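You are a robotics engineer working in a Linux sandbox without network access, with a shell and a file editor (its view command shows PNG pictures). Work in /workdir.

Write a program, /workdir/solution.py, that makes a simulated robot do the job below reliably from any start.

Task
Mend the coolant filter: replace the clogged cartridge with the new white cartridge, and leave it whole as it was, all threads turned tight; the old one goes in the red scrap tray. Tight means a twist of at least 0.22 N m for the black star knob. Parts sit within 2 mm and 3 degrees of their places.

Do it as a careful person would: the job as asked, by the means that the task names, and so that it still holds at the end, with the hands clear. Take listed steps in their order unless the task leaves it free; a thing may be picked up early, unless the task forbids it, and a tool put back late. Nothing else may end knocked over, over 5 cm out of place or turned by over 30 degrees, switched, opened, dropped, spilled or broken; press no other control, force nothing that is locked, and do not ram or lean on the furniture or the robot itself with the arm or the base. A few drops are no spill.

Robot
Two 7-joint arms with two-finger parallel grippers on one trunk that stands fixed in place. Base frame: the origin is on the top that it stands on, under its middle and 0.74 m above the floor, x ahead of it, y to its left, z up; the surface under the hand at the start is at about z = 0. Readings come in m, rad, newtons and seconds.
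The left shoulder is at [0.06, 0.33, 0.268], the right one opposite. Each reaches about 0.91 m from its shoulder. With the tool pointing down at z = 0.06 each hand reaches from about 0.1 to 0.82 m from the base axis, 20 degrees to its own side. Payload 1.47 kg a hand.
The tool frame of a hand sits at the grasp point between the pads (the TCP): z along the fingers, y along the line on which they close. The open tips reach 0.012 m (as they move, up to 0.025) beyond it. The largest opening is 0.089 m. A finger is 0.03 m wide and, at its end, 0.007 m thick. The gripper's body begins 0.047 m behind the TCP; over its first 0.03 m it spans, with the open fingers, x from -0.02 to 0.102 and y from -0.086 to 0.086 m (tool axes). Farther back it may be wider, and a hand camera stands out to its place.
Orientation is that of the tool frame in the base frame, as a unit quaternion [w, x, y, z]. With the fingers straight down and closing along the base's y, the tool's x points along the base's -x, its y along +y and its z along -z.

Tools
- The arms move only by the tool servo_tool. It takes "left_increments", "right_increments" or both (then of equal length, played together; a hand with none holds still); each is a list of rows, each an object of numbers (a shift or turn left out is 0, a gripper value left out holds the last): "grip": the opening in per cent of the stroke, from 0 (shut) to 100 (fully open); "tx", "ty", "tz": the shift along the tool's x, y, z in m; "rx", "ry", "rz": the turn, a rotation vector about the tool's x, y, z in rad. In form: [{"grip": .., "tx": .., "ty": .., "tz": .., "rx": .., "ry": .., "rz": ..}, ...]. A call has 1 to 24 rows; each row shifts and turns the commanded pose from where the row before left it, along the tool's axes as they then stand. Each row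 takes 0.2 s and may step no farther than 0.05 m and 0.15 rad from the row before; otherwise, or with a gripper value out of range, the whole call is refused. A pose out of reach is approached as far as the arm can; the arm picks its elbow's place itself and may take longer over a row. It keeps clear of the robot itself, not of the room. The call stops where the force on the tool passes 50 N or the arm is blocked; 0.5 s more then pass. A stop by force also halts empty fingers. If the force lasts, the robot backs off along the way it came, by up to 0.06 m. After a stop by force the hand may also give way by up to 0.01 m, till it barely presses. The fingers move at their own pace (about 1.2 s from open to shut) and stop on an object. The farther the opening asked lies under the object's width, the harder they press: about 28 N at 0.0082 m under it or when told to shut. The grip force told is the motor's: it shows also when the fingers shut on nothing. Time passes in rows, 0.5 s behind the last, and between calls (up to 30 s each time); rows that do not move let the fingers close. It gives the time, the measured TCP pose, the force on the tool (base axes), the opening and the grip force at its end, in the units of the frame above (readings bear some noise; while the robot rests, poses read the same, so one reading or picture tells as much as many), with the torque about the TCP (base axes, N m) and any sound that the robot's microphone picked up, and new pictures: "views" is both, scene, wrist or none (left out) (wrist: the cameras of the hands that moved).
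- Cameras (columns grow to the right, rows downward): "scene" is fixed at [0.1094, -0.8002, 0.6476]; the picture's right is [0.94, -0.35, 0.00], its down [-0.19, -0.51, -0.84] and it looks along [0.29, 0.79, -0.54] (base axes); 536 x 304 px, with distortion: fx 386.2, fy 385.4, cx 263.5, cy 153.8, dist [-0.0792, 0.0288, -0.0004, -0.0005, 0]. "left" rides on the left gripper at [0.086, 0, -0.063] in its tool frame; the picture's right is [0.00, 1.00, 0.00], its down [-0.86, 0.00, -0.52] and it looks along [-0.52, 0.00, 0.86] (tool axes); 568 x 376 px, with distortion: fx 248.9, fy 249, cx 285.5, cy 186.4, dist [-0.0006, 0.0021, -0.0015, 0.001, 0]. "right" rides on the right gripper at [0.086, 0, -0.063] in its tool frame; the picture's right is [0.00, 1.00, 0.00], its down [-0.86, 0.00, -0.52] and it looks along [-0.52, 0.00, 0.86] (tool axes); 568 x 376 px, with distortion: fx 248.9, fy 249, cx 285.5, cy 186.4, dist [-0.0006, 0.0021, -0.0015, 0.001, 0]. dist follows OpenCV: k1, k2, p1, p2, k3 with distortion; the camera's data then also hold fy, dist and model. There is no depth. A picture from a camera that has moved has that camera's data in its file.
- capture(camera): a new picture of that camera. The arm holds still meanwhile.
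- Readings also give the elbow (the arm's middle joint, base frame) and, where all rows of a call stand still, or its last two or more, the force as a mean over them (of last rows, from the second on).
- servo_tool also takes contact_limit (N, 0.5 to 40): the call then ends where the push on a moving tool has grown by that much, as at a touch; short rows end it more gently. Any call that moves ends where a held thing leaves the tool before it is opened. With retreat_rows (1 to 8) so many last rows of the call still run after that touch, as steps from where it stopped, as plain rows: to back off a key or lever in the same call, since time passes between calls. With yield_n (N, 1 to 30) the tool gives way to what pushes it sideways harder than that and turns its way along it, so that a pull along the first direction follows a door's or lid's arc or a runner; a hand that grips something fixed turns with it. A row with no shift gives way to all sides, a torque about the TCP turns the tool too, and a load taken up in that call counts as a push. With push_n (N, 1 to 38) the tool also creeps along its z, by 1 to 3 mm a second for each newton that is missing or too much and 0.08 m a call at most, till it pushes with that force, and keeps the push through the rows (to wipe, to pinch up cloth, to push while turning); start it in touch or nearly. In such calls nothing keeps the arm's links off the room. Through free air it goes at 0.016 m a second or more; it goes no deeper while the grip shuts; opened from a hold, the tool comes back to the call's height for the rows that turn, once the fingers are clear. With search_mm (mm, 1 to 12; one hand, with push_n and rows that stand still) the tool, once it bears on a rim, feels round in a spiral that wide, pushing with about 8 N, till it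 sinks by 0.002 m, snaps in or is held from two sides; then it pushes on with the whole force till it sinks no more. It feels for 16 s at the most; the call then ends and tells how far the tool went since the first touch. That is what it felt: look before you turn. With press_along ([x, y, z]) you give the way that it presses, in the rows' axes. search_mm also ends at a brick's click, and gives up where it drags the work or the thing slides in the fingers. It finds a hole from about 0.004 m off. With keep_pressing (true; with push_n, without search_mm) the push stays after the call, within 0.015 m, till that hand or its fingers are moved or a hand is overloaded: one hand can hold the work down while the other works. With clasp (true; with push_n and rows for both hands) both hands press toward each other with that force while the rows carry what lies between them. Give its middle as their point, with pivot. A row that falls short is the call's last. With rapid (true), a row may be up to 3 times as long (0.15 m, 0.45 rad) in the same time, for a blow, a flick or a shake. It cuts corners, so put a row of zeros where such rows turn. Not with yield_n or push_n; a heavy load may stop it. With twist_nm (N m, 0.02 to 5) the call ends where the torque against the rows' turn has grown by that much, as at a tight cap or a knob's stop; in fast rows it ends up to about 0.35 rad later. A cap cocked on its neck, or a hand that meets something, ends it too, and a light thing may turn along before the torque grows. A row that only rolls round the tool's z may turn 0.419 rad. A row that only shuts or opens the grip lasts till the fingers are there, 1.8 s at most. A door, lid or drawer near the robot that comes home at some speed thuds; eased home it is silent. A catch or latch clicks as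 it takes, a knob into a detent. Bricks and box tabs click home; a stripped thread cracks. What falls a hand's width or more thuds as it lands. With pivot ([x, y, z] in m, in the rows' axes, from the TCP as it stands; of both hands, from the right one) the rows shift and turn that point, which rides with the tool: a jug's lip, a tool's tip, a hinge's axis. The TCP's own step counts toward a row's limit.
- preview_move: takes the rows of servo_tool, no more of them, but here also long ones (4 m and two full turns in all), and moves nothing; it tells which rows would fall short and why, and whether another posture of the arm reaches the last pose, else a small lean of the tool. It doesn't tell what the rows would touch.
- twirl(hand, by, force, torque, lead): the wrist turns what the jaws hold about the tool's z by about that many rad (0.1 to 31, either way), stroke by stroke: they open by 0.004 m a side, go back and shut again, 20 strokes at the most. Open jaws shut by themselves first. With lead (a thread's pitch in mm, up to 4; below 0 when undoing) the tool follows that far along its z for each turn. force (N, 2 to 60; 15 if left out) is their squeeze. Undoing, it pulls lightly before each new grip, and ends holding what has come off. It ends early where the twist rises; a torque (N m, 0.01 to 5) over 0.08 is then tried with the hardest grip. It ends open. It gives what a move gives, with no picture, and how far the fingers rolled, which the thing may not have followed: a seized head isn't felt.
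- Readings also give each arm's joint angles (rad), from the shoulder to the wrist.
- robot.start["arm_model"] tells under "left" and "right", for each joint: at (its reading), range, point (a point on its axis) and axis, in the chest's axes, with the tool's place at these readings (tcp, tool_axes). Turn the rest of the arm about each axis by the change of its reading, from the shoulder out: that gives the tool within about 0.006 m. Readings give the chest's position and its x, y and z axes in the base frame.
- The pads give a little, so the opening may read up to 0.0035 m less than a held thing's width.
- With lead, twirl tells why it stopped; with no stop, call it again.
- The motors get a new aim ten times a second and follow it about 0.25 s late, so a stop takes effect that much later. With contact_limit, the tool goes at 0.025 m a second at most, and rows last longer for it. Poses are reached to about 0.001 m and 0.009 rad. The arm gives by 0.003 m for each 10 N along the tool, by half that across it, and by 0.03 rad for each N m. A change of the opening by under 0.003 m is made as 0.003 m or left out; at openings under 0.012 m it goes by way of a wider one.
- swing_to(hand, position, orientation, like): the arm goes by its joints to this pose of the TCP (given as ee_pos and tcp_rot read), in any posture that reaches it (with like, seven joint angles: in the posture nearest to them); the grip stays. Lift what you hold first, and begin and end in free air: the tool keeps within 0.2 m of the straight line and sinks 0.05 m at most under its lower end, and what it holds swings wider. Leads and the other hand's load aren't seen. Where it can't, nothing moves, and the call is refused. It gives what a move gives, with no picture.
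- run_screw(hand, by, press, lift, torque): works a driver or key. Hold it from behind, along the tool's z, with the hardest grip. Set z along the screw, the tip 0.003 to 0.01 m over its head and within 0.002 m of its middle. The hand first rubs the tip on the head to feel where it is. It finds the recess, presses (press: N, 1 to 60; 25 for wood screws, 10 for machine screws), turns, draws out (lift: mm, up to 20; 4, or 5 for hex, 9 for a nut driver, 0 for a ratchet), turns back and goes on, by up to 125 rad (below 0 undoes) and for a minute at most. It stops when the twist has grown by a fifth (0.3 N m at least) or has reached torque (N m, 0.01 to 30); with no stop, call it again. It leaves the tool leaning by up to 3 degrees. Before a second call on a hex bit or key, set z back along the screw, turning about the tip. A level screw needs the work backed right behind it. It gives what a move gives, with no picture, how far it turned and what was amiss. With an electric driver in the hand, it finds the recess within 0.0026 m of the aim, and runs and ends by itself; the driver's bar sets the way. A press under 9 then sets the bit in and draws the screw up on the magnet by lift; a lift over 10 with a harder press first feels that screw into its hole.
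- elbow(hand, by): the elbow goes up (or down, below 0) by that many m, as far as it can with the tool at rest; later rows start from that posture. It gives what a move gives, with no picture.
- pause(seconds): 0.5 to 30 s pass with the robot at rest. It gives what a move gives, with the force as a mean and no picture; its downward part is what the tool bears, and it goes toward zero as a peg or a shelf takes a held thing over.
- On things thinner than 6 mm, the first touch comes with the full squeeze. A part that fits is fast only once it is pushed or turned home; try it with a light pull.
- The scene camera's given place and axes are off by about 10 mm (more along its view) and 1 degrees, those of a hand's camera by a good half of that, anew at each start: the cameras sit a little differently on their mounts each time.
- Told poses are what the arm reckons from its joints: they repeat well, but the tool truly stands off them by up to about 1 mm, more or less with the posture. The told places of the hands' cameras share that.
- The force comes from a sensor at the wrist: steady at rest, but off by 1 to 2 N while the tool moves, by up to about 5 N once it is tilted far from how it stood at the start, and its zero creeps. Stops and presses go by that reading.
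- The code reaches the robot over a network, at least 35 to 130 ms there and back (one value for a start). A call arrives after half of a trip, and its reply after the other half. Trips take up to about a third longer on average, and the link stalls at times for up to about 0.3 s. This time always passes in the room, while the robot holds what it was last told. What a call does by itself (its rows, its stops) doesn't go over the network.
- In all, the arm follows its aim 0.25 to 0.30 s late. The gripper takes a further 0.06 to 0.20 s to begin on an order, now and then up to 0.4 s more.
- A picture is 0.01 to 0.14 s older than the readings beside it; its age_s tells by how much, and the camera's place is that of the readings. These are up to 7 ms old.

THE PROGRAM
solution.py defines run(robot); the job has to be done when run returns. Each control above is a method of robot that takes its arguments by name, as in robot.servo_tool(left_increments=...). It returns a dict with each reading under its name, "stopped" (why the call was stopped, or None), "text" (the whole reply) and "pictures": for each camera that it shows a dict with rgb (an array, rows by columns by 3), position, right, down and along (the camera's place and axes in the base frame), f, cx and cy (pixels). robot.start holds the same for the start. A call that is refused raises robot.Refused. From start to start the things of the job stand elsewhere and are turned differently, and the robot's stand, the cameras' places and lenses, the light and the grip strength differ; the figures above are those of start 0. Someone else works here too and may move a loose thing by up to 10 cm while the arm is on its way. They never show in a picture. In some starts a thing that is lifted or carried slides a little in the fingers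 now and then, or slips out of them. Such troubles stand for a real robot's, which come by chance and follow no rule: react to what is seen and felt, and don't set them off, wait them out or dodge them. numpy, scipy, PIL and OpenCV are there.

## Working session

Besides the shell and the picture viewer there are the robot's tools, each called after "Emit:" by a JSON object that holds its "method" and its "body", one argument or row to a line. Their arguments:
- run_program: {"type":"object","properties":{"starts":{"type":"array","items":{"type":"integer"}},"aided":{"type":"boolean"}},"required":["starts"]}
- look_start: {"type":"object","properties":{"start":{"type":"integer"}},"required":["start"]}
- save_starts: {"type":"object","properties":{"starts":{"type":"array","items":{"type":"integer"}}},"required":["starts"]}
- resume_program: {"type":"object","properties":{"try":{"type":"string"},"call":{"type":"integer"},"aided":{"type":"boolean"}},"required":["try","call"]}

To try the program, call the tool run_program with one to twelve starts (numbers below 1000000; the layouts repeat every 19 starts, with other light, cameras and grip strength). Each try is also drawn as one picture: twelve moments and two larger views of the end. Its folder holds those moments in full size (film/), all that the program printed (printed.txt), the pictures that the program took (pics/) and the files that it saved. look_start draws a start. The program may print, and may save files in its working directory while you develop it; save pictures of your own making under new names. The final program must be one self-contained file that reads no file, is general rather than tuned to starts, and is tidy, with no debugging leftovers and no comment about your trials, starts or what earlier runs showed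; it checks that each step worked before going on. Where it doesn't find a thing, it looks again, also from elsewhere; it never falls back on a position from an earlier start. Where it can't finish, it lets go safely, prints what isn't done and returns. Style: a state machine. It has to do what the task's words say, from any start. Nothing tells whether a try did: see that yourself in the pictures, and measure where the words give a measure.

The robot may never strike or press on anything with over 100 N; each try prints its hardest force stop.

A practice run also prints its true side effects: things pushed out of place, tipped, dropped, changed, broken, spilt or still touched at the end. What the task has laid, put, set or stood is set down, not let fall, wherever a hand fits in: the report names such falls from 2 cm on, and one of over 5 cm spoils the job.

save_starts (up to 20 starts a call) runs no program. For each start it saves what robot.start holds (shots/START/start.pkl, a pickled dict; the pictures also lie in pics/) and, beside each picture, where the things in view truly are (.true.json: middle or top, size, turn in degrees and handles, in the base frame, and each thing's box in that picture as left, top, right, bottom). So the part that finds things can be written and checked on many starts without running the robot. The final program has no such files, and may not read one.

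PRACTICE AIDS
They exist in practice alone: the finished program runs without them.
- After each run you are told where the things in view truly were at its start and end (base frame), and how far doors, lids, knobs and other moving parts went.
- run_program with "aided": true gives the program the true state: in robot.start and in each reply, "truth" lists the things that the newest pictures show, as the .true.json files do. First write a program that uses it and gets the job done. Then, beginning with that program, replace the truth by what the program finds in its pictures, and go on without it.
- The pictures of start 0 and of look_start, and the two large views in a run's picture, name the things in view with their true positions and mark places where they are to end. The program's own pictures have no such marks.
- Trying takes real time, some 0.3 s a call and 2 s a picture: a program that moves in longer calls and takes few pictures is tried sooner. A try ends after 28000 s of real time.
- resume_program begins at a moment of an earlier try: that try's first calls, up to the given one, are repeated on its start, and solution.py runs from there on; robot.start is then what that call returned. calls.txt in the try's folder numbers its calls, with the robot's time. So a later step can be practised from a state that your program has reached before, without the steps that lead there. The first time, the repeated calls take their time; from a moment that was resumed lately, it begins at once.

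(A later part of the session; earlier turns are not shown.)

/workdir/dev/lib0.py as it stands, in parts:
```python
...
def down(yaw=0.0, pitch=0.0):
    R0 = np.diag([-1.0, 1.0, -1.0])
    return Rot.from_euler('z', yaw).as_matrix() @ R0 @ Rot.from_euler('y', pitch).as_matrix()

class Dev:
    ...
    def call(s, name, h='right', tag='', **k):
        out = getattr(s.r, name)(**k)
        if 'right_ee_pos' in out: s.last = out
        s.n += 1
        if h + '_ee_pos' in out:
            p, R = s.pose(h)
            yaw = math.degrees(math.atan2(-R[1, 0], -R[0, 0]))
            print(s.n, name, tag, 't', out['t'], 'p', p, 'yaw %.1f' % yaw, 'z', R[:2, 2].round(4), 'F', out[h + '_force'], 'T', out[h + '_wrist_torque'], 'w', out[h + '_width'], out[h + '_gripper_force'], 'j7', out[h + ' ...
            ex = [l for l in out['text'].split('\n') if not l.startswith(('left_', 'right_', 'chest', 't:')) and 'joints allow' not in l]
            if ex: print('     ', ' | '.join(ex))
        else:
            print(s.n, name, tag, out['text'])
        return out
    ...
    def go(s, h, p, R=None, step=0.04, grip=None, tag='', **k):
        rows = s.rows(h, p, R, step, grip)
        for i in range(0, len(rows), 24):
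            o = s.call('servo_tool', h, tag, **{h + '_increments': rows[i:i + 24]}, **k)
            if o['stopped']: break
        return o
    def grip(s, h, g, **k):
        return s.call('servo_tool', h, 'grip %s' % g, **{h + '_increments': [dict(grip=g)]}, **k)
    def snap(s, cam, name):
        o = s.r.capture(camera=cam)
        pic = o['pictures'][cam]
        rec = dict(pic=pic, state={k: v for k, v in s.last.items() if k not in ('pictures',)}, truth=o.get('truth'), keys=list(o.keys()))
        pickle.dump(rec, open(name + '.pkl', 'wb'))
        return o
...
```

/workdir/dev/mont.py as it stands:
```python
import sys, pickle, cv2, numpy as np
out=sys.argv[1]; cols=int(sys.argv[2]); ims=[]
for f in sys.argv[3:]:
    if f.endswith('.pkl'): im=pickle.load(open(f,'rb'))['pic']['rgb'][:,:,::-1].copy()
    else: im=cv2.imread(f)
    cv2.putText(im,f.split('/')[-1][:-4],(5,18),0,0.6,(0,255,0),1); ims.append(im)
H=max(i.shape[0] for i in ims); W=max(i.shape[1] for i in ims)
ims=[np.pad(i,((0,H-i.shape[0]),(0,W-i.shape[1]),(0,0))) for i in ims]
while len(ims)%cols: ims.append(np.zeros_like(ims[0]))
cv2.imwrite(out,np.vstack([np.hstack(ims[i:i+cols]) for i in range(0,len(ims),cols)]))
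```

View /tmp/a.png

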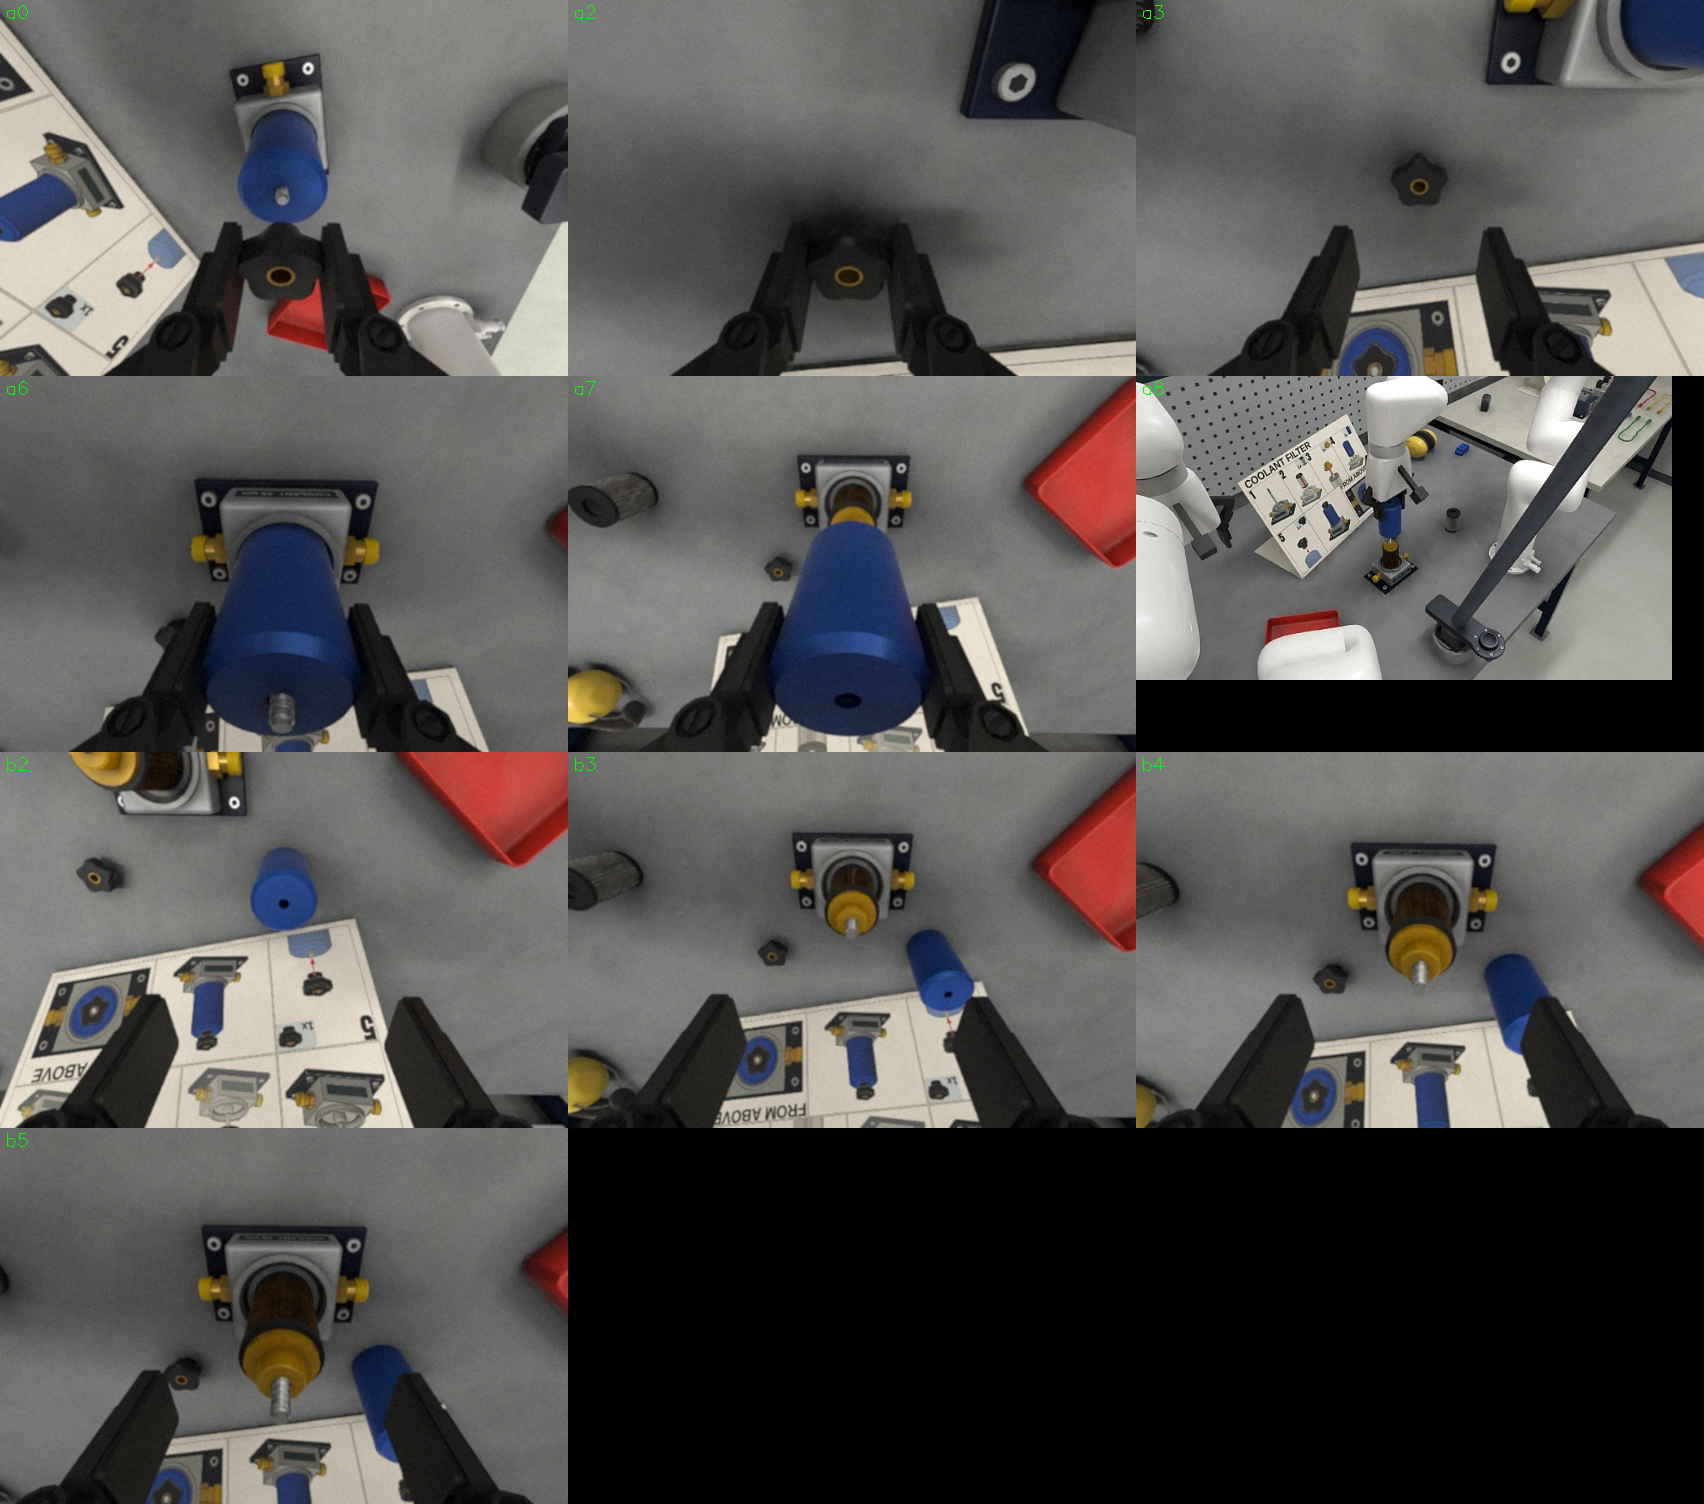

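```bash
cd /workdir/dev && tail -3 ../runs/004_start2/calls.txt; cat > e4.py <<'EOF'
def T(o, *names):
    for t in o['truth']:
        if any(n in t['name'] for n in names): print('      ', t)
def run(robot):
    d = Dev(robot)
    k = np.array([0.26,-0.05,0.143])
    h = 'right'
    d.go(h, [k[0], k[1], 0.15], down(0), step=0.01)
    d.grip(h, 50)
    d.go(h, [k[0], k[1], 0.137], down(0), step=0.005, contact_limit=5); T(d.snap(h, 'a0'),'retainer')
    d.grip(h, 0); T(d.snap(h, 'a1'),'retainer')
    o=d.go(h, [k[0], k[1], 0.15], down(0), step=0.002, contact_limit=8); T(d.snap(h, 'a2'),'retainer')
    if o['stopped']: return
    d.go(h, [k[0], k[1], 0.21], down(0), step=0.01); T(d.snap(h, 'a3'),'retainer')
    d.go(h, [0.33, -0.22, 0.21], down(0))
    d.go(h, [0.33, -0.22, 0.05], down(0))
    d.go(h, [0.33, -0.22, 0.02], down(0), step=0.002, contact_limit=3); T(d.snap(h, 'a4'),'retainer')
    d.grip(h, 50)
    d.go(h, [0.33, -0.22, 0.08], down(0)); T(d.snap(h, 'a5'),'retainer')
    d.go(h, [0.33, -0.22, 0.21], down(0), grip=80); 
    d.go(h, [k[0], k[1], 0.21], down(0));
    d.go(h, [k[0], k[1], 0.15], down(0)); d.snap(h, 'a6')
    d.go(h, [k[0], k[1], 0.11], down(0), step=0.005, contact_limit=5)
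    d.grip(h, 0); T(d.snap(h, 'a7'),'clogged')
    o=d.go(h, [k[0], k[1], 0.12], down(0), step=0.002, contact_limit=25)
    d.go(h, [k[0], k[1], 0.23], down(0), step=0.01); T(d.snap(h, 'a8'),'clogged')
    d.go(h, [0.245, 0.246, 0.23], down(0)); d.snap(h, 'b0')
    d.go(h, [0.245, 0.246, 0.085], down(0))
    d.go(h, [0.245, 0.246, 0.06], down(0), step=0.002, contact_limit=3); T(d.snap(h, 'b1'),'clogged')
    d.grip(h, 80)
    d.go(h, [0.245, 0.246, 0.21], down(0)); T(d.snap(h, 'b2'),'clogged')
    d.go(h, [k[0], k[1], 0.21], down(0)); d.snap(h, 'b3')
    d.go(h, [k[0], k[1], 0.15], down(0)); d.snap(h, 'b4')
    d.go(h, [k[0], k[1], 0.21], down(0))
    d.go(h, [0.259, -0.307, 0.21], down(0)); d.snap(h, 'b5')
    d.go(h, [0.259, -0.307, 0.11], down(0)); d.snap(h, 'b6')
EOF
cat lib0.py e4.py > ../solution.py
```

```text
54 239.6 s capture
55 240.4 s servo_tool
56 240.5 s capture
```

Emit:
{"method": "resume_program", "body": {
  "try": "004_start2",
  "call": 55,
  "aided": true
}}

```text
start 2: the program ran to its end; ended at 290 s after 44 calls; force stops 0; side effects: none; picture: runs/005_start2/film.png
truly, at the start (base frame, m): white cartridge middle [0.259, -0.307, 0.032], turned -78.0 degrees; blue filter housing middle [0.26, -0.05, 0.087], turned -90.0 degrees; black star knob middle [0.26, -0.05, 0.143], turned -90.0 degrees; scrap top [0.245, 0.246, 0.004], turned -125.0 degrees; leaflet middle [0.552, -0.049, 0.133], turned -78.0 degrees; red scrap tray middle [0.245, 0.246, 0.018], turned -125.0 degrees
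truly, at the end (base frame, m): white cartridge middle [0.259, -0.307, 0.032], turned -78.0 degrees; yellow retainer middle [0.331, -0.22, 0.011], turned -103.0 degrees; blue filter housing middle [0.359, 0.049, 0.045], turned -90.0 degrees; black star knob middle [0.36, -0.15, 0.012], turned -88.0 degrees; clogged cartridge middle [0.244, 0.247, 0.036], turned -90.0 degrees; scrap top [0.245, 0.246, 0.004], turned -125.0 degrees; red scrap tray middle [0.245, 0.246, 0.018], turned -125.0 degrees; leaflet middle [0.552, -0.049, 0.133], turned -78.0 degrees
2] T [0.01, 0.12, -0.01] w 0.0421 27.3 j7 -1.789 stop None
18 servo_tool  t 272.4 p [ 0.2596 -0.0498  0.2303] yaw -0.0 z [-0.002  0.   ] F [0.3, 0.2, -0.3] T [-0.01, 0.03, -0.01] w 0.0421 27.6 j7 -1.773 stop None
       {'name': 'clogged cartridge', 'centre': [0.258, -0.05, 0.194], 'size': [0.042, 0.041, 0.064], 'yaw': -90.0, 'tilt': 0, 'foot_top_z': [0.162, 0.226]}
19 servo_tool  t 274.8 p [0.2451 0.2467 0.2306] yaw -0.1 z [-0.002 -0.002] F [0.9, 0.0, -0.3] T [0.02, 0.11, -0.01] w 0.0421 27.3 j7 -2.162 stop None
20 servo_tool  t 276.3 p [0.2451 0.2462 0.0852] yaw -0.0 z [0.004 0.002] F [0.6, 0.0, -0.2] T [0.0, 0.08, -0.01] w 0.0421 27.2 j7 -2.246 stop None
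21 servo_tool  t 278.8 p [0.2451 0.2467 0.0725] yaw 0.1 z [0.004 0.002] F [0.7, 0.3, 0.6] T [0.04, 0.05, 0.0] w 0.0421 27.6 j7 -2.25 stop stopped in row 10 (right hand): the force on the tool changed by as much as was asked; the commanded pose now lies on the row's line, as far along as the tool got
      stopped in row 10 (right hand): the force on the tool changed by as much as was asked; the commanded pose now lies on the row's line, as far along as the tool got
       {'name': 'clogged cartridge', 'centre': [0.244, 0.247, 0.036], 'size': [0.042, 0.041, 0.064], 'yaw': -90.0, 'tilt': 0, 'foot_top_z': [0.004, 0.068]}
22 servo_tool grip 80 t 280.4 p [0.2451 0.2467 0.0724] yaw 0.1 z [0.004 0.002] F [0.7, -0.1, 0.4] T [0.02, 0.1, -0.01] w 0.0712 0.1 j7 -2.25 stop None
23 servo_tool  t 281.8 p [0.2452 0.2449 0.2104] yaw 0.1 z [-0.002 -0.   ] F [-0.1, 0.1, 0.3] T [0.01, -0.01, -0.02] w 0.0712 0.1 j7 -2.169 stop None
       {'name': 'clogged cartridge', 'centre': [0.244, 0.247, 0.036], 'size': [0.042, 0.041, 0.064], 'yaw': -90.0, 'tilt': 0, 'foot_top_z': [0.004, 0.068]}
24 servo_tool  t 284.1 p [ 0.2596 -0.0489  0.2091] yaw 0.2 z [-0.004  0.006] F [0.6, 0.1, 0.3] T [0.0, 0.08, -0.01] w 0.0712 0.0 j7 -1.751 stop None
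25 servo_tool  t 285.3 p [ 0.2605 -0.0511  0.1504] yaw 0.1 z [-0.004 -0.004] F [0.6, -0.2, 0.1] T [0.03, 0.08, -0.01] w 0.0712 0.0 j7 -1.752 stop None
26 servo_tool  t 286.4 p [ 0.2598 -0.0502  0.21  ] yaw -0.5 z [ 0.006 -0.   ] F [0.7, -0.2, 0.6] T [0.04, 0.09, -0.02] w 0.0712 0.2 j7 -1.731 stop None
27 servo_tool  t 288.5 p [ 0.2599 -0.307   0.2102] yaw 0.1 z [-0.004 -0.   ] F [0.4, 0.2, 0.2] T [-0.02, 0.05, 0.0] w 0.0712 0.0 j7 -2.147 stop None
28 servo_tool  t 289.8 p [ 0.2592 -0.3065  0.1104] yaw 0.1 z [ 0.    -0.004] F [0.4, -0.2, 0.3] T [0.03, 0.04, -0.01] w 0.0712 0.0 j7 -2.171 stop None
```

```bash
cd /workdir/runs/005_start2; head -26 printed.txt | cut -c1-200; python3 /workdir/dev/mont.py /tmp/a.png 3 a1.pkl a3.pkl a4.pkl a5.pkl a6.pkl a8.pkl b0.pkl b2.pkl b3.pkl b4.pkl b5.pkl b6.pkl
```

```text
1 servo_tool  t 241.3 p [ 0.2601 -0.0499  0.1501] yaw -0.0 z [0.    0.006] F [0.6, 0.0, 0.4] T [0.0, 0.09, -0.01] w 0.0884 0.1 j7 -1.773 stop None
2 servo_tool grip 50 t 242.7 p [ 0.2595 -0.0506  0.15  ] yaw -0.0 z [0.    0.006] F [0.4, 0.4, 0.6] T [-0.04, 0.06, -0.01] w 0.0447 0.1 j7 -1.772 stop None
3 servo_tool  t 244.0 p [ 0.2599 -0.0496  0.1371] yaw -0.0 z [ 0.    -0.008] F [0.7, 0.3, 0.8] T [-0.03, 0.11, -0.01] w 0.0447 0.0 j7 -1.78 stop None
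       {'name': 'yellow retainer', 'centre': [0.26, -0.05, 0.112], 'size': [0.036, 0.036, 0.021], 'yaw': -90.0, 'tilt': 0, 'foot_top_z': [0.101, 0.122]}
4 servo_tool grip 0 t 245.7 p [ 0.2599 -0.0497  0.1372] yaw -0.0 z [ 0.    -0.008] F [0.7, 0.3, 0.9] T [-0.03, 0.12, -0.01] w 0.0221 27.8 j7 -1.78 stop None
       {'name': 'yellow retainer', 'centre': [0.26, -0.05, 0.112], 'size': [0.036, 0.036, 0.021], 'yaw': -90.0, 'tilt': 0, 'foot_top_z': [0.101, 0.122]}
5 servo_tool  t 247.9 p [ 0.2603 -0.0497  0.1492] yaw -0.0 z [0.    0.004] F [0.5, 0.3, 0.4] T [-0.08, 0.08, -0.02] w 0.0221 27.8 j7 -1.777 stop None
       {'name': 'yellow retainer', 'centre': [0.26, -0.049, 0.124], 'size': [0.036, 0.036, 0.021], 'yaw': -90.0, 'tilt': 1, 'foot_top_z': [0.113, 0.135]}
6 servo_tool  t 250.0 p [ 0.2599 -0.0499  0.2104] yaw 0.1 z [-0.006 -0.002] F [0.7, 0.0, 0.6] T [0.02, 0.09, -0.01] w 0.0221 27.5 j7 -1.773 stop None
       {'name': 'yellow retainer', 'centre': [0.26, -0.05, 0.185], 'size': [0.036, 0.036, 0.021], 'yaw': -90.0, 'tilt': 1, 'foot_top_z': [0.174, 0.196]}
7 servo_tool  t 251.8 p [ 0.3302 -0.22    0.21  ] yaw -0.0 z [0.004 0.   ] F [0.9, 0.2, 0.3] T [-0.02, 0.13, -0.01] w 0.0221 27.5 j7 -2.07 stop None
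8 servo_tool  t 253.6 p [ 0.3306 -0.2198  0.0501] yaw 0.1 z [0.006 0.   ] F [0.7, 0.2, 0.5] T [-0.02, 0.1, -0.01] w 0.0216 27.9 j7 -1.963 stop None
9 servo_tool  t 256.2 p [ 0.3306 -0.2195  0.0353] yaw 0.1 z [0.006 0.   ] F [1.1, 0.1, 1.1] T [-0.02, 0.13, -0.01] w 0.0216 27.8 j7 -1.932 stop stopped in row 10 (right hand): the force on the tool ch
      stopped in row 10 (right hand): the force on the tool changed by as much as was asked; the commanded pose now lies on the row's line, as far along as the tool got
       {'name': 'yellow retainer', 'centre': [0.331, -0.219, 0.011], 'size': [0.036, 0.036, 0.021], 'yaw': -102.0, 'tilt': 1, 'foot_top_z': [0.0, 0.021]}
10 servo_tool grip 50 t 257.8 p [ 0.3303 -0.2195  0.0353] yaw 0.1 z [0. 0.] F [0.9, 0.0, 0.6] T [0.01, 0.14, -0.01] w 0.0445 0.0 j7 -1.936 stop None
11 servo_tool  t 258.8 p [ 0.33   -0.2196  0.0804] yaw 0.1 z [0.002 0.002] F [0.8, -0.1, 0.2] T [0.02, 0.12, -0.02] w 0.0445 0.1 j7 -2.005 stop None
       {'name': 'yellow retainer', 'centre': [0.331, -0.22, 0.011], 'size': [0.036, 0.036, 0.021], 'yaw': -103.0, 'tilt': 0, 'foot_top_z': [0.0, 0.021]}
12 servo_tool  t 260.4 p [ 0.3299 -0.2199  0.21  ] yaw -0.5 z [0.004 0.002] F [0.6, -0.1, 0.5] T [0.03, 0.09, -0.02] w 0.0715 0.1 j7 -2.07 stop None
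13 servo_tool  t 262.0 p [ 0.2601 -0.0501  0.2098] yaw -0.1 z [-0.008 -0.006] F [0.8, 0.1, 0.5] T [0.0, 0.12, -0.01] w 0.0715 0.0 j7 -1.768 stop None
14 servo_tool  t 263.1 p [ 0.2596 -0.0503  0.1498] yaw 0.3 z [-0.002 -0.002] F [0.1, 0.2, 0.6] T [-0.02, 0.01, -0.01] w 0.0715 0.2 j7 -1.785 stop None
15 servo_tool  t 265.4 p [ 0.2609 -0.0505  0.1098] yaw -0.1 z [0.004 0.004] F [0.7, -0.2, 0.6] T [0.04, 0.1, -0.01] w 0.0715 0.0 j7 -1.789 stop None
16 servo_tool grip 0 t 267.6 p [ 0.2609 -0.0505  0.1099] yaw -0.1 z [0.004 0.004] F [0.7, 0.0, 1.1] T [0.0, 0.11, -0.01] w 0.0421 27.3 j7 -1.789 stop None
       {'name': 'clogged cartridge', 'centre': [0.26, -0.05, 0.074], 'size': [0.042, 0.041, 0.064], 'yaw': -90.0, 'tilt': 0, 'foot_top_z': [0.042, 0.106]}
17 servo_tool  t 269.6 p [ 0.2605 -0.0498  0.1201] yaw -0.1 z [-0.002 -0.002] F [0.9, 0.0, -0.2] T [0.01, 0.12, -0.01] w 0.0421 27.3 j7 -1.789 stop None
18 servo_tool  t 272.4 p [ 0.2596 -0.0498  0.2303] yaw -0.0 z [-0.002  0.   ] F [0.3, 0.2, -0.3] T [-0.01, 0.03, -0.01] w 0.0421 27.6 j7 -1.773 stop None
```

View /tmp/a.png

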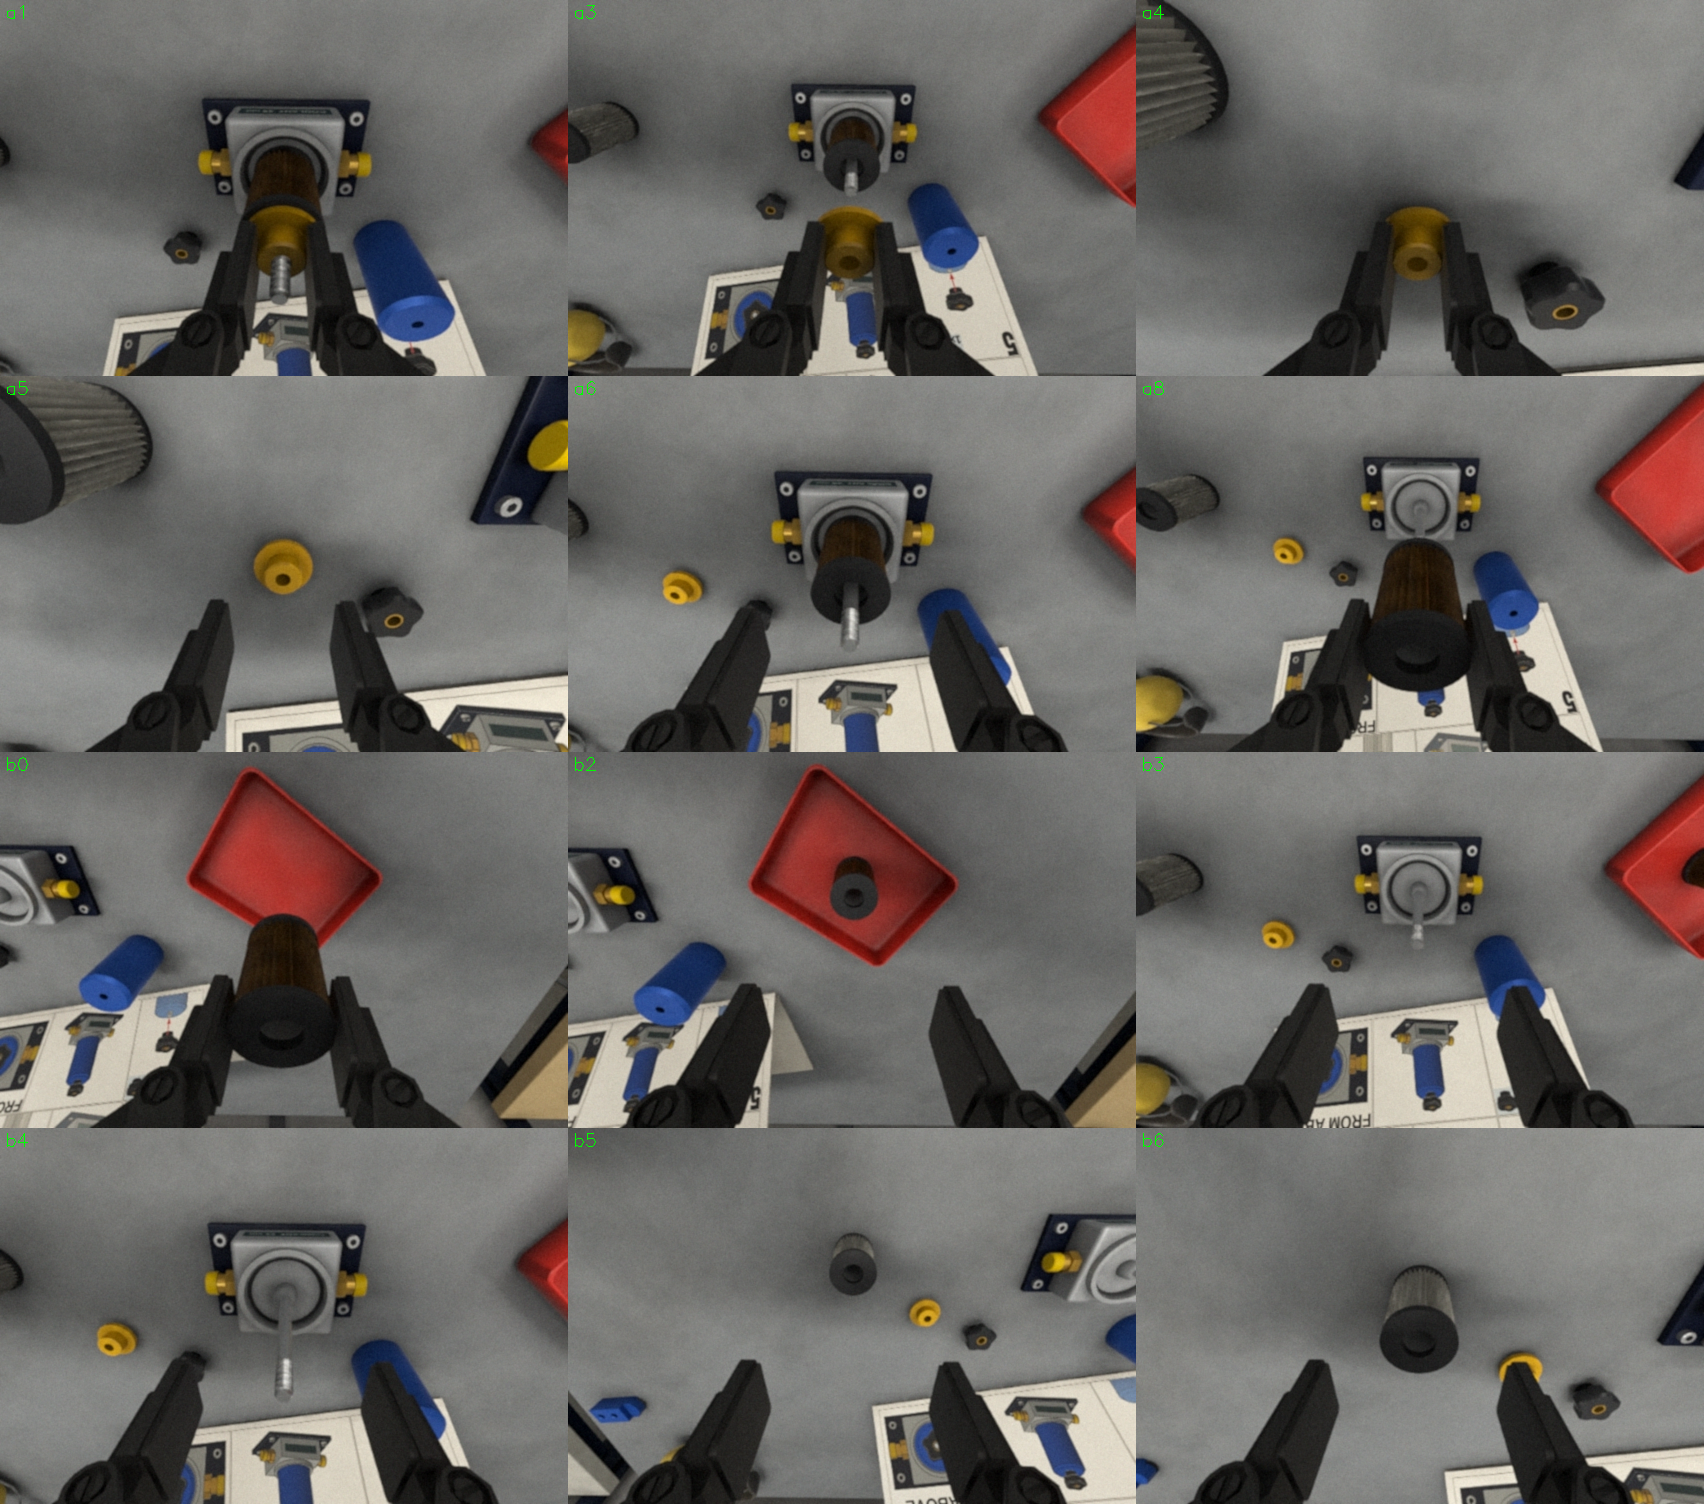

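```bash
cd /workdir/dev && tail -3 ../runs/005_start2/calls.txt; sed -i "s/'stop', out\['stopped'\])/'stop', bool(out['stopped']))/; s/if ex: print('     ', ' | '.join(ex))/if ex: print('     ', ' | '.join(ex)[:260])/" lib0.py; cat > e5.py <<'EOF'
def T(o, *names):
    for t in o['truth']:
        if any(n in t['name'] for n in names): print('      ', t['name'], t['centre'], t['yaw'], t['tilt'], t['foot_top_z'])
def run(robot):
    d = Dev(robot)
    k = np.array([0.26,-0.05,0.143])
    h = 'right'
    D=down(0)
    d.go(h, [0.259, -0.307, 0.068], D, step=0.01)
    d.grip(h, 0); T(d.snap(h, 'a0'),'white')
    d.go(h, [0.259, -0.307, 0.21], D)
    d.go(h, [k[0], k[1], 0.21], D); T(d.snap(h, 'a1'),'white')
    d.go(h, [k[0], k[1], 0.13], D, step=0.004, contact_limit=4)
    d.go(h, [k[0], k[1], 0.10], D, step=0.002, contact_limit=4); T(d.snap(h, 'a2'),'white')
    d.grip(h, 70)
    d.go(h, [k[0], k[1], 0.21], D); T(d.snap(h, 'a3'),'white')
    d.go(h, [0.331, -0.22, 0.21], D, grip=50)
    d.go(h, [0.331, -0.22, 0.06], D)
    d.go(h, [0.331, -0.22, 0.036], D, step=0.005)
    d.grip(h, 0); T(d.snap(h, 'a4'),'retainer')
    d.go(h, [0.331, -0.22, 0.19], D)
    d.go(h, [k[0], k[1], 0.19], D); T(d.snap(h, 'a5'),'retainer')
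    d.go(h, [k[0], k[1], 0.15], D, step=0.002, contact_limit=3)
    d.go(h, [k[0], k[1], 0.13], D, step=0.002, contact_limit=3); T(d.snap(h, 'a6'),'retainer')
    d.grip(h, 50)
    d.go(h, [k[0], k[1], 0.21], D, grip=100); T(d.snap(h, 'a7'),'retainer')
    d.go(h, [0.359, 0.049, 0.21], D)
    d.go(h, [0.359, 0.049, 0.12], D)
    d.go(h, [0.359, 0.049, 0.078], D, step=0.01)
    d.grip(h, 0); T(d.snap(h, 'a8'),'housing')
    d.go(h, [0.359, 0.049, 0.25], D)
    d.go(h, [k[0], k[1], 0.25], D); T(d.snap(h, 'a9'),'housing')
    d.go(h, [k[0], k[1], 0.15], D, step=0.005, contact_limit=4)
    d.go(h, [k[0], k[1], 0.11], D, step=0.002, contact_limit=4); T(d.snap(h, 'b0'),'housing')
    d.grip(h, 100)
    d.go(h, [k[0], k[1], 0.21], D); T(d.snap(h, 'b1'),'housing')
    d.go(h, [0.36, -0.15, 0.21], D, grip=60)
    d.go(h, [0.36, -0.15, 0.06], D)
    d.go(h, [0.36, -0.15, 0.031], D, step=0.005)
    d.grip(h, 0); T(d.snap(h, 'b2'),'knob')
    d.go(h, [0.36, -0.15, 0.19], D)
    d.go(h, [k[0], k[1], 0.19], D); T(d.snap(h, 'b3'),'knob')
    d.go(h, [k[0], k[1], 0.16], D, step=0.002, contact_limit=3); T(d.snap(h, 'b4'),'knob')
    for i in range(5):
        o = d.call('twirl', hand=h, by=31, lead=1.25, torque=0.3); o2=d.snap(h, 'c%d'%i)
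        T(o2,'knob')
        if o['stopped']: break
EOF
cat lib0.py e5.py > ../solution.py
```

```text
97 288.6 s capture
98 289.8 s servo_tool
99 289.9 s capture
```

Emit:
{"method": "resume_program", "body": {
  "try": "005_start2",
  "call": 98,
  "aided": true
}}

```text
start 2: the program ran to its end; ended at 520 s after 56 calls; force stops 0; side effects: none; picture: runs/006_start2/film.png
truly, at the start (base frame, m): white cartridge middle [0.259, -0.307, 0.032], turned -78.0 degrees; blue filter housing middle [0.26, -0.05, 0.087], turned -90.0 degrees; black star knob middle [0.26, -0.05, 0.143], turned -90.0 degrees; scrap top [0.245, 0.246, 0.004], turned -125.0 degrees; leaflet middle [0.552, -0.049, 0.133], turned -78.0 degrees; red scrap tray middle [0.245, 0.246, 0.018], turned -125.0 degrees
truly, at the end (base frame, m): blue filter housing middle [0.26, -0.05, 0.087], turned -95.0 degrees; black star knob middle [0.26, -0.05, 0.142], turned -110.0 degrees; clogged cartridge middle [0.244, 0.246, 0.036], turned -90.0 degrees; scrap top [0.245, 0.246, 0.004], turned -125.0 degrees; leaflet middle [0.552, -0.049, 0.133], turned -78.0 degrees; red scrap tray middle [0.245, 0.246, 0.018], turned -125.0 degrees
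j7 -1.663 stop False
28 servo_tool  t 349.8 p [ 0.2605 -0.0507  0.2109] yaw -0.0 z [0.002 0.004] F [0.2, 0.0, 0.2] T [0.01, 0.02, -0.01] w 0.0889 0.0 j7 -1.676 stop False
       blue filter housing [0.26, -0.05, 0.087] -95.0 0 [0.042, 0.131]
29 servo_tool  t 351.3 p [ 0.3599 -0.1505  0.2089] yaw 0.0 z [-0.002  0.006] F [0.5, -0.4, -0.2] T [0.06, 0.06, -0.01] w 0.0528 0.2 j7 -1.955 stop False
30 servo_tool  t 352.8 p [ 0.3594 -0.1503  0.0602] yaw -0.1 z [-0.   -0.01] F [0.1, 0.1, 0.4] T [0.0, 0.03, -0.01] w 0.0528 0.0 j7 -1.847 stop False
31 servo_tool  t 354.6 p [ 0.3604 -0.1499  0.0309] yaw -0.1 z [0.002 0.004] F [0.4, -0.3, 0.5] T [0.07, 0.06, 0.0] w 0.0528 0.0 j7 -1.808 stop False
32 servo_tool grip 0 t 356.0 p [ 0.3604 -0.1499  0.0308] yaw 0.3 z [0.002 0.006] F [0.3, -0.3, 0.8] T [0.04, 0.05, -0.01] w 0.0348 28.2 j7 -1.813 stop False
       black star knob [0.36, -0.15, 0.012] -88.0 0 [0.0, 0.023]
33 servo_tool  t 357.6 p [ 0.3597 -0.1494  0.1902] yaw -0.2 z [-0.004 -0.002] F [0.3, -0.4, 0.0] T [0.07, 0.05, -0.01] w 0.0348 27.4 j7 -1.951 stop False
34 servo_tool  t 359.0 p [ 0.2603 -0.0498  0.1894] yaw 0.3 z [0.004 0.   ] F [0.3, -0.5, 0.1] T [0.09, 0.04, -0.01] w 0.0348 27.9 j7 -1.67 stop False
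       black star knob [0.26, -0.05, 0.17] -88.0 0 [0.158, 0.182]
35 servo_tool  t 362.1 p [ 0.2602 -0.0502  0.1694] yaw -0.3 z [ 0.002 -0.   ] F [0.7, -0.4, 0.7] T [0.09, 0.1, 0.0] w 0.0348 27.6 j7 -1.663 stop True
      stopped in row 12 (right hand): the force on the tool changed by as much as was asked; the commanded pose now lies on the row's line, as far along as the tool got
       black star knob [0.26, -0.05, 0.15] -89.0 0 [0.139, 0.162]
36 twirl  t 429.8 p [ 0.2603 -0.0503  0.1655] yaw 80.2 z [0.0025 0.0126] F [0.4, -0.2, 0.7] T [0.04, 0.06, -0.01] w 0.0515 0.1 j7 2.416 stop False
      fingers rolled: 20.595 | strokes: 7
       black star knob [0.26, -0.05, 0.146] 171.0 0 [0.134, 0.157]
37 twirl  t 495.6 p [ 0.2604 -0.05    0.162 ] yaw 29.9 z [0.0057 0.0098] F [0.7, -0.3, 0.4] T [0.05, 0.1, -0.01] w 0.0515 0.1 j7 3.056 stop False
      fingers rolled: 16.581 | strokes: 6
       black star knob [0.26, -0.05, 0.143] -59.0 0 [0.131, 0.154]
38 twirl  t 519.7 p [ 0.2601 -0.0502  0.1623] yaw -143.6 z [0.0083 0.0069] F [0.4, -0.6, 0.6] T [0.1, 0.05, -0.01] w 0.0512 0.0 j7 0.152 stop True
      fingers rolled: 0.698 | strokes: 2 | stopped: the twist at the wrist rose to the torque asked for
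       black star knob [0.26, -0.05, 0.142] -110.0 0 [0.131, 0.154]
```

```bash
cd /workdir/runs/006_start2; head -44 printed.txt | cut -c1-170; python3 /workdir/dev/mont.py /tmp/a.png 3 a1.pkl a2.pkl a3.pkl a9.pkl b4.pkl c2.pkl
```

```text
1 servo_tool  t 291.4 p [ 0.2591 -0.3071  0.0681] yaw -0.0 z [0. 0.] F [0.4, 0.0, 0.4] T [0.02, 0.05, -0.02] w 0.0712 0.0 j7 -2.185 stop False
2 servo_tool grip 0 t 293.6 p [ 0.2591 -0.307   0.0683] yaw -0.0 z [0.002 0.   ] F [0.3, 0.0, 0.6] T [0.01, 0.06, -0.01] w 0.0408 26.8 j7 -2.185 stop False
       white cartridge [0.26, -0.307, 0.032] -78.0 0 [0.0, 0.064]
3 servo_tool  t 295.2 p [ 0.2582 -0.3069  0.2093] yaw -0.0 z [0. 0.] F [0.9, -0.1, -0.5] T [0.02, 0.12, -0.01] w 0.0408 26.7 j7 -2.145 stop False
4 servo_tool  t 297.2 p [ 0.2596 -0.0496  0.2094] yaw -0.0 z [0. 0.] F [0.6, 0.1, -0.2] T [0.02, 0.07, -0.01] w 0.0408 27.4 j7 -1.738 stop False
       white cartridge [0.26, -0.05, 0.173] -78.0 0 [0.141, 0.205]
5 servo_tool  t 302.0 p [ 0.2604 -0.0507  0.1296] yaw -0.0 z [0.002 0.   ] F [0.6, -0.2, -0.2] T [0.04, 0.09, 0.0] w 0.0408 27.2 j7 -1.745 stop False
6 servo_tool  t 305.0 p [ 0.2601 -0.0501  0.11  ] yaw -0.0 z [0.002 0.   ] F [0.3, -0.1, 0.8] T [0.09, 0.05, -0.01] w 0.0408 27.0 j7 -1.758 stop True
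      stopped in row 12 (right hand): the force on the tool changed by as much as was asked; the commanded pose now lies on the row's line, as far along as the tool got
       white cartridge [0.26, -0.05, 0.074] -78.0 0 [0.042, 0.106]
7 servo_tool grip 70 t 306.4 p [ 0.2601 -0.0501  0.11  ] yaw -0.0 z [0.002 0.   ] F [0.4, -0.2, 0.4] T [0.05, 0.04, -0.01] w 0.0619 0.1 j7 -1.758 stop False
8 servo_tool  t 307.6 p [ 0.26   -0.0504  0.2102] yaw -0.0 z [0.002 0.004] F [0.7, -0.3, 0.2] T [0.06, 0.09, -0.01] w 0.0619 0.1 j7 -1.744 stop False
       white cartridge [0.26, -0.05, 0.074] -78.0 0 [0.042, 0.106]
9 servo_tool  t 309.4 p [ 0.3312 -0.22    0.21  ] yaw -0.0 z [-0.006  0.   ] F [0.1, -0.4, 0.1] T [0.07, 0.01, 0.0] w 0.0439 0.0 j7 -2.059 stop False
10 servo_tool  t 310.8 p [ 0.3322 -0.2212  0.0608] yaw -0.1 z [-0.002 -0.012] F [0.7, 0.0, 0.5] T [0.01, 0.08, -0.01] w 0.0439 0.0 j7 -1.96 stop False
11 servo_tool  t 312.4 p [ 0.3307 -0.2191  0.0352] yaw 0.1 z [0.004 0.008] F [0.3, 0.1, 0.8] T [0.0, 0.03, 0.0] w 0.0439 0.0 j7 -1.922 stop False
12 servo_tool grip 0 t 314.1 p [ 0.3309 -0.2192  0.0353] yaw 0.1 z [0.006 0.008] F [0.3, 0.0, 1.2] T [0.01, 0.02, 0.0] w 0.0221 27.9 j7 -1.922 stop False
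       yellow retainer [0.331, -0.219, 0.011] -90.0 0 [0.0, 0.021]
13 servo_tool  t 315.6 p [ 0.3313 -0.2196  0.19  ] yaw 0.1 z [ 0.002 -0.004] F [0.5, -0.3, 0.6] T [0.06, 0.07, -0.01] w 0.0221 27.7 j7 -2.054 stop False
14 servo_tool  t 317.4 p [ 0.2592 -0.0498  0.1908] yaw -0.0 z [0.    0.004] F [0.4, -0.5, -0.4] T [0.09, 0.08, -0.01] w 0.0221 27.8 j7 -1.726 stop False
       yellow retainer [0.259, -0.049, 0.166] -90.0 0 [0.155, 0.177]
15 servo_tool  t 322.3 p [ 0.2601 -0.0498  0.1508] yaw -0.1 z [-0.004  0.006] F [0.2, -0.1, 0.0] T [0.03, 0.02, -0.01] w 0.0221 27.6 j7 -1.738 stop False
16 servo_tool  t 325.0 p [ 0.2599 -0.0499  0.1366] yaw -0.1 z [ 0.004 -0.002] F [0.4, -0.3, 0.9] T [0.05, -0.01, -0.01] w 0.0221 27.8 j7 -1.737 stop True
      stopped in row 10 (right hand): the force on the tool changed by as much as was asked; the commanded pose now lies on the row's line, as far along as the tool got
       yellow retainer [0.259, -0.05, 0.112] -90.0 0 [0.101, 0.122]
17 servo_tool grip 50 t 326.5 p [ 0.2599 -0.0499  0.1365] yaw -0.1 z [ 0.004 -0.002] F [0.0, -0.1, 0.4] T [0.03, 0.0, -0.01] w 0.0439 0.1 j7 -1.737 stop False
18 servo_tool  t 328.1 p [ 0.2603 -0.05    0.21  ] yaw 0.5 z [-0.004 -0.   ] F [0.5, -0.4, 0.5] T [0.06, 0.06, -0.01] w 0.0889 0.0 j7 -1.758 stop False
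       yellow retainer [0.259, -0.05, 0.112] -90.0 0 [0.101, 0.122]
19 servo_tool  t 329.8 p [0.3597 0.0483 0.21  ] yaw -0.3 z [-0.    -0.004] F [0.3, 0.0, 0.7] T [0.01, 0.03, 0.0] w 0.0889 0.1 j7 -2.018 stop False
20 servo_tool  t 331.1 p [0.3579 0.0495 0.1191] yaw 0.1 z [-0.002 -0.006] F [0.3, -0.5, 0.3] T [0.09, 0.04, -0.01] w 0.0889 0.1 j7 -1.85 stop False
21 servo_tool  t 332.7 p [0.3597 0.0496 0.0782] yaw 0.1 z [-0.002  0.006] F [0.3, -0.2, 0.7] T [0.04, 0.04, -0.01] w 0.0889 0.0 j7 -1.728 stop False
22 servo_tool grip 0 t 334.9 p [0.3597 0.0494 0.0784] yaw 0.1 z [-0.002  0.008] F [0.1, -0.6, 0.7] T [0.08, 0.01, -0.01] w 0.0559 28.4 j7 -1.728 stop False
       blue filter housing [0.359, 0.05, 0.045] -90.0 0 [0.0, 0.089]
23 servo_tool  t 336.8 p [0.3581 0.0483 0.2502] yaw 0.1 z [0.006 0.   ] F [0.2, -0.2, -1.0] T [0.04, 0.02, -0.02] w 0.0559 27.4 j7 -1.895 stop False
24 servo_tool  t 338.3 p [ 0.2607 -0.0488  0.2507] yaw 0.0 z [ 0.002 -0.004] F [0.2, -0.4, -0.7] T [0.09, 0.02, -0.01] w 0.0556 27.5 j7 -1.682 stop False
       blue filter housing [0.26, -0.049, 0.215] -94.0 0 [0.17, 0.26]
25 servo_tool  t 343.2 p [ 0.2593 -0.0498  0.1488] yaw -0.3 z [-0.006  0.   ] F [0.3, -0.3, -0.9] T [0.05, 0.03, 0.0] w 0.0556 27.6 j7 -1.669 stop False
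26 servo_tool  t 347.0 p [ 0.2602 -0.05    0.1235] yaw -0.0 z [-0.002  0.   ] F [1.1, -0.1, -1.6] T [0.04, 0.0, 0.0] w 0.0556 27.3 j7 -1.665 stop True
      stopped in row 16 (right hand): the force on the tool changed by as much as was asked; the commanded pose now lies on the row's line, as far along as the tool got
       blue filter housing [0.259, -0.05, 0.088] -94.0 0 [0.044, 0.133]
27 servo_tool grip 100 t 348.5 p [ 0.2594 -0.0492  0.1237] yaw -0.0 z [-0.002  0.   ] F [0.1, -0.3, 0.4] T [0.06, 0.01, -0.01] w 0.0889 0.1 j7 -1.663 stop False
28 servo_tool  t 349.8 p [ 0.2605 -0.0507  0.2109] yaw -0.0 z [0.002 0.004] F [0.2, 0.0, 0.2] T [0.01, 0.02, -0.01] w 0.0889 0.0 j7 -1.676 stop False
       blue filter housing [0.26, -0.05, 0.087] -95.0 0 [0.042, 0.131]
29 servo_tool  t 351.3 p [ 0.3599 -0.1505  0.2089] yaw 0.0 z [-0.002  0.006] F [0.5, -0.4, -0.2] T [0.06, 0.06, -0.01] w 0.0528 0.2 j7 -1.955 stop False
```

View /tmp/a.png

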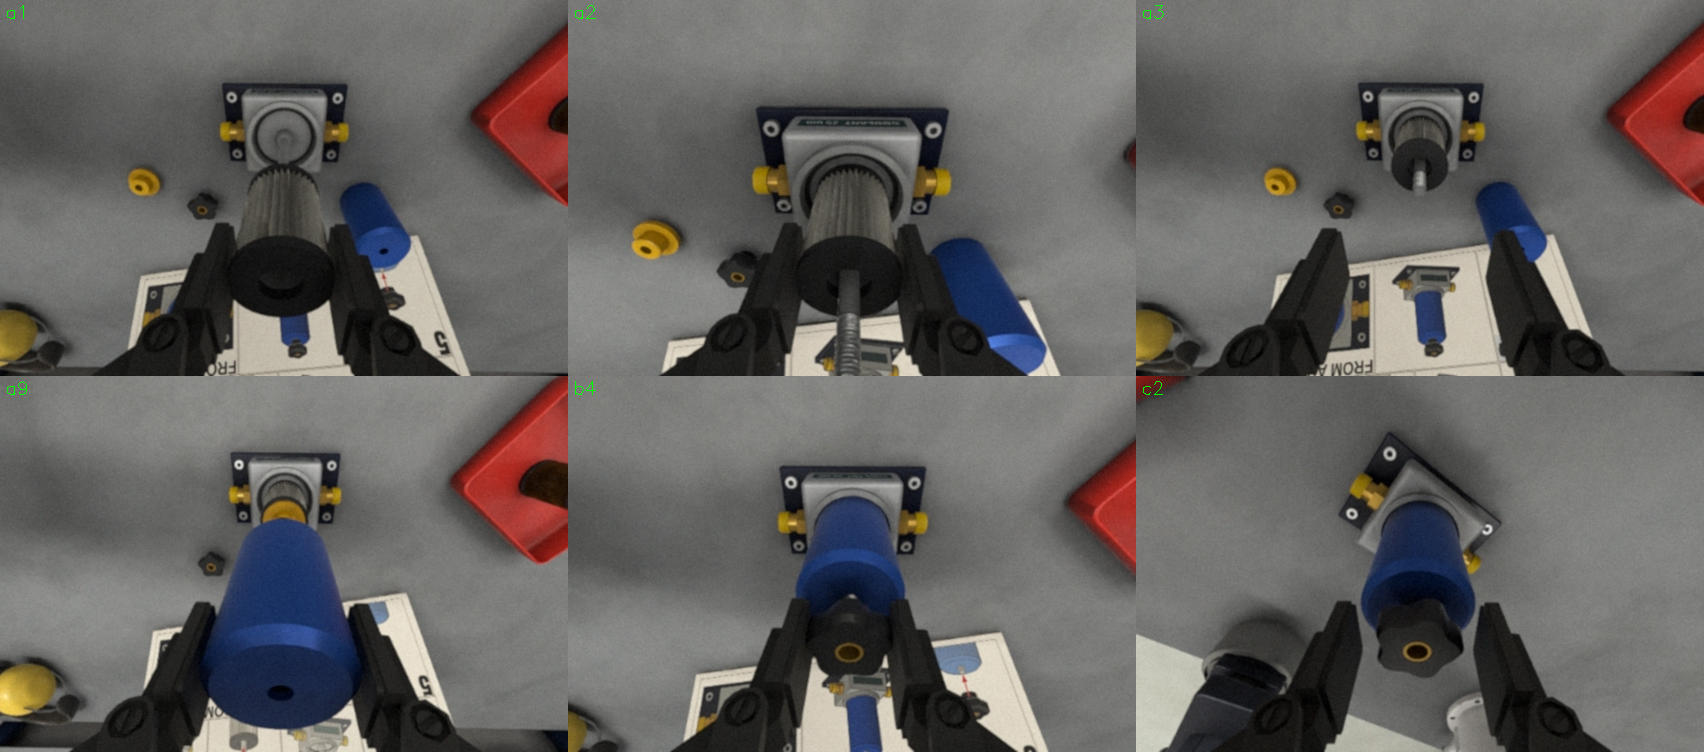

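```bash
cd /workdir; python3 dev/mont.py /tmp/a.png 3 shots/{1,7,9,10,11,12,8,6,16}/pics/000_scene.png
```

```text
(no output)
```

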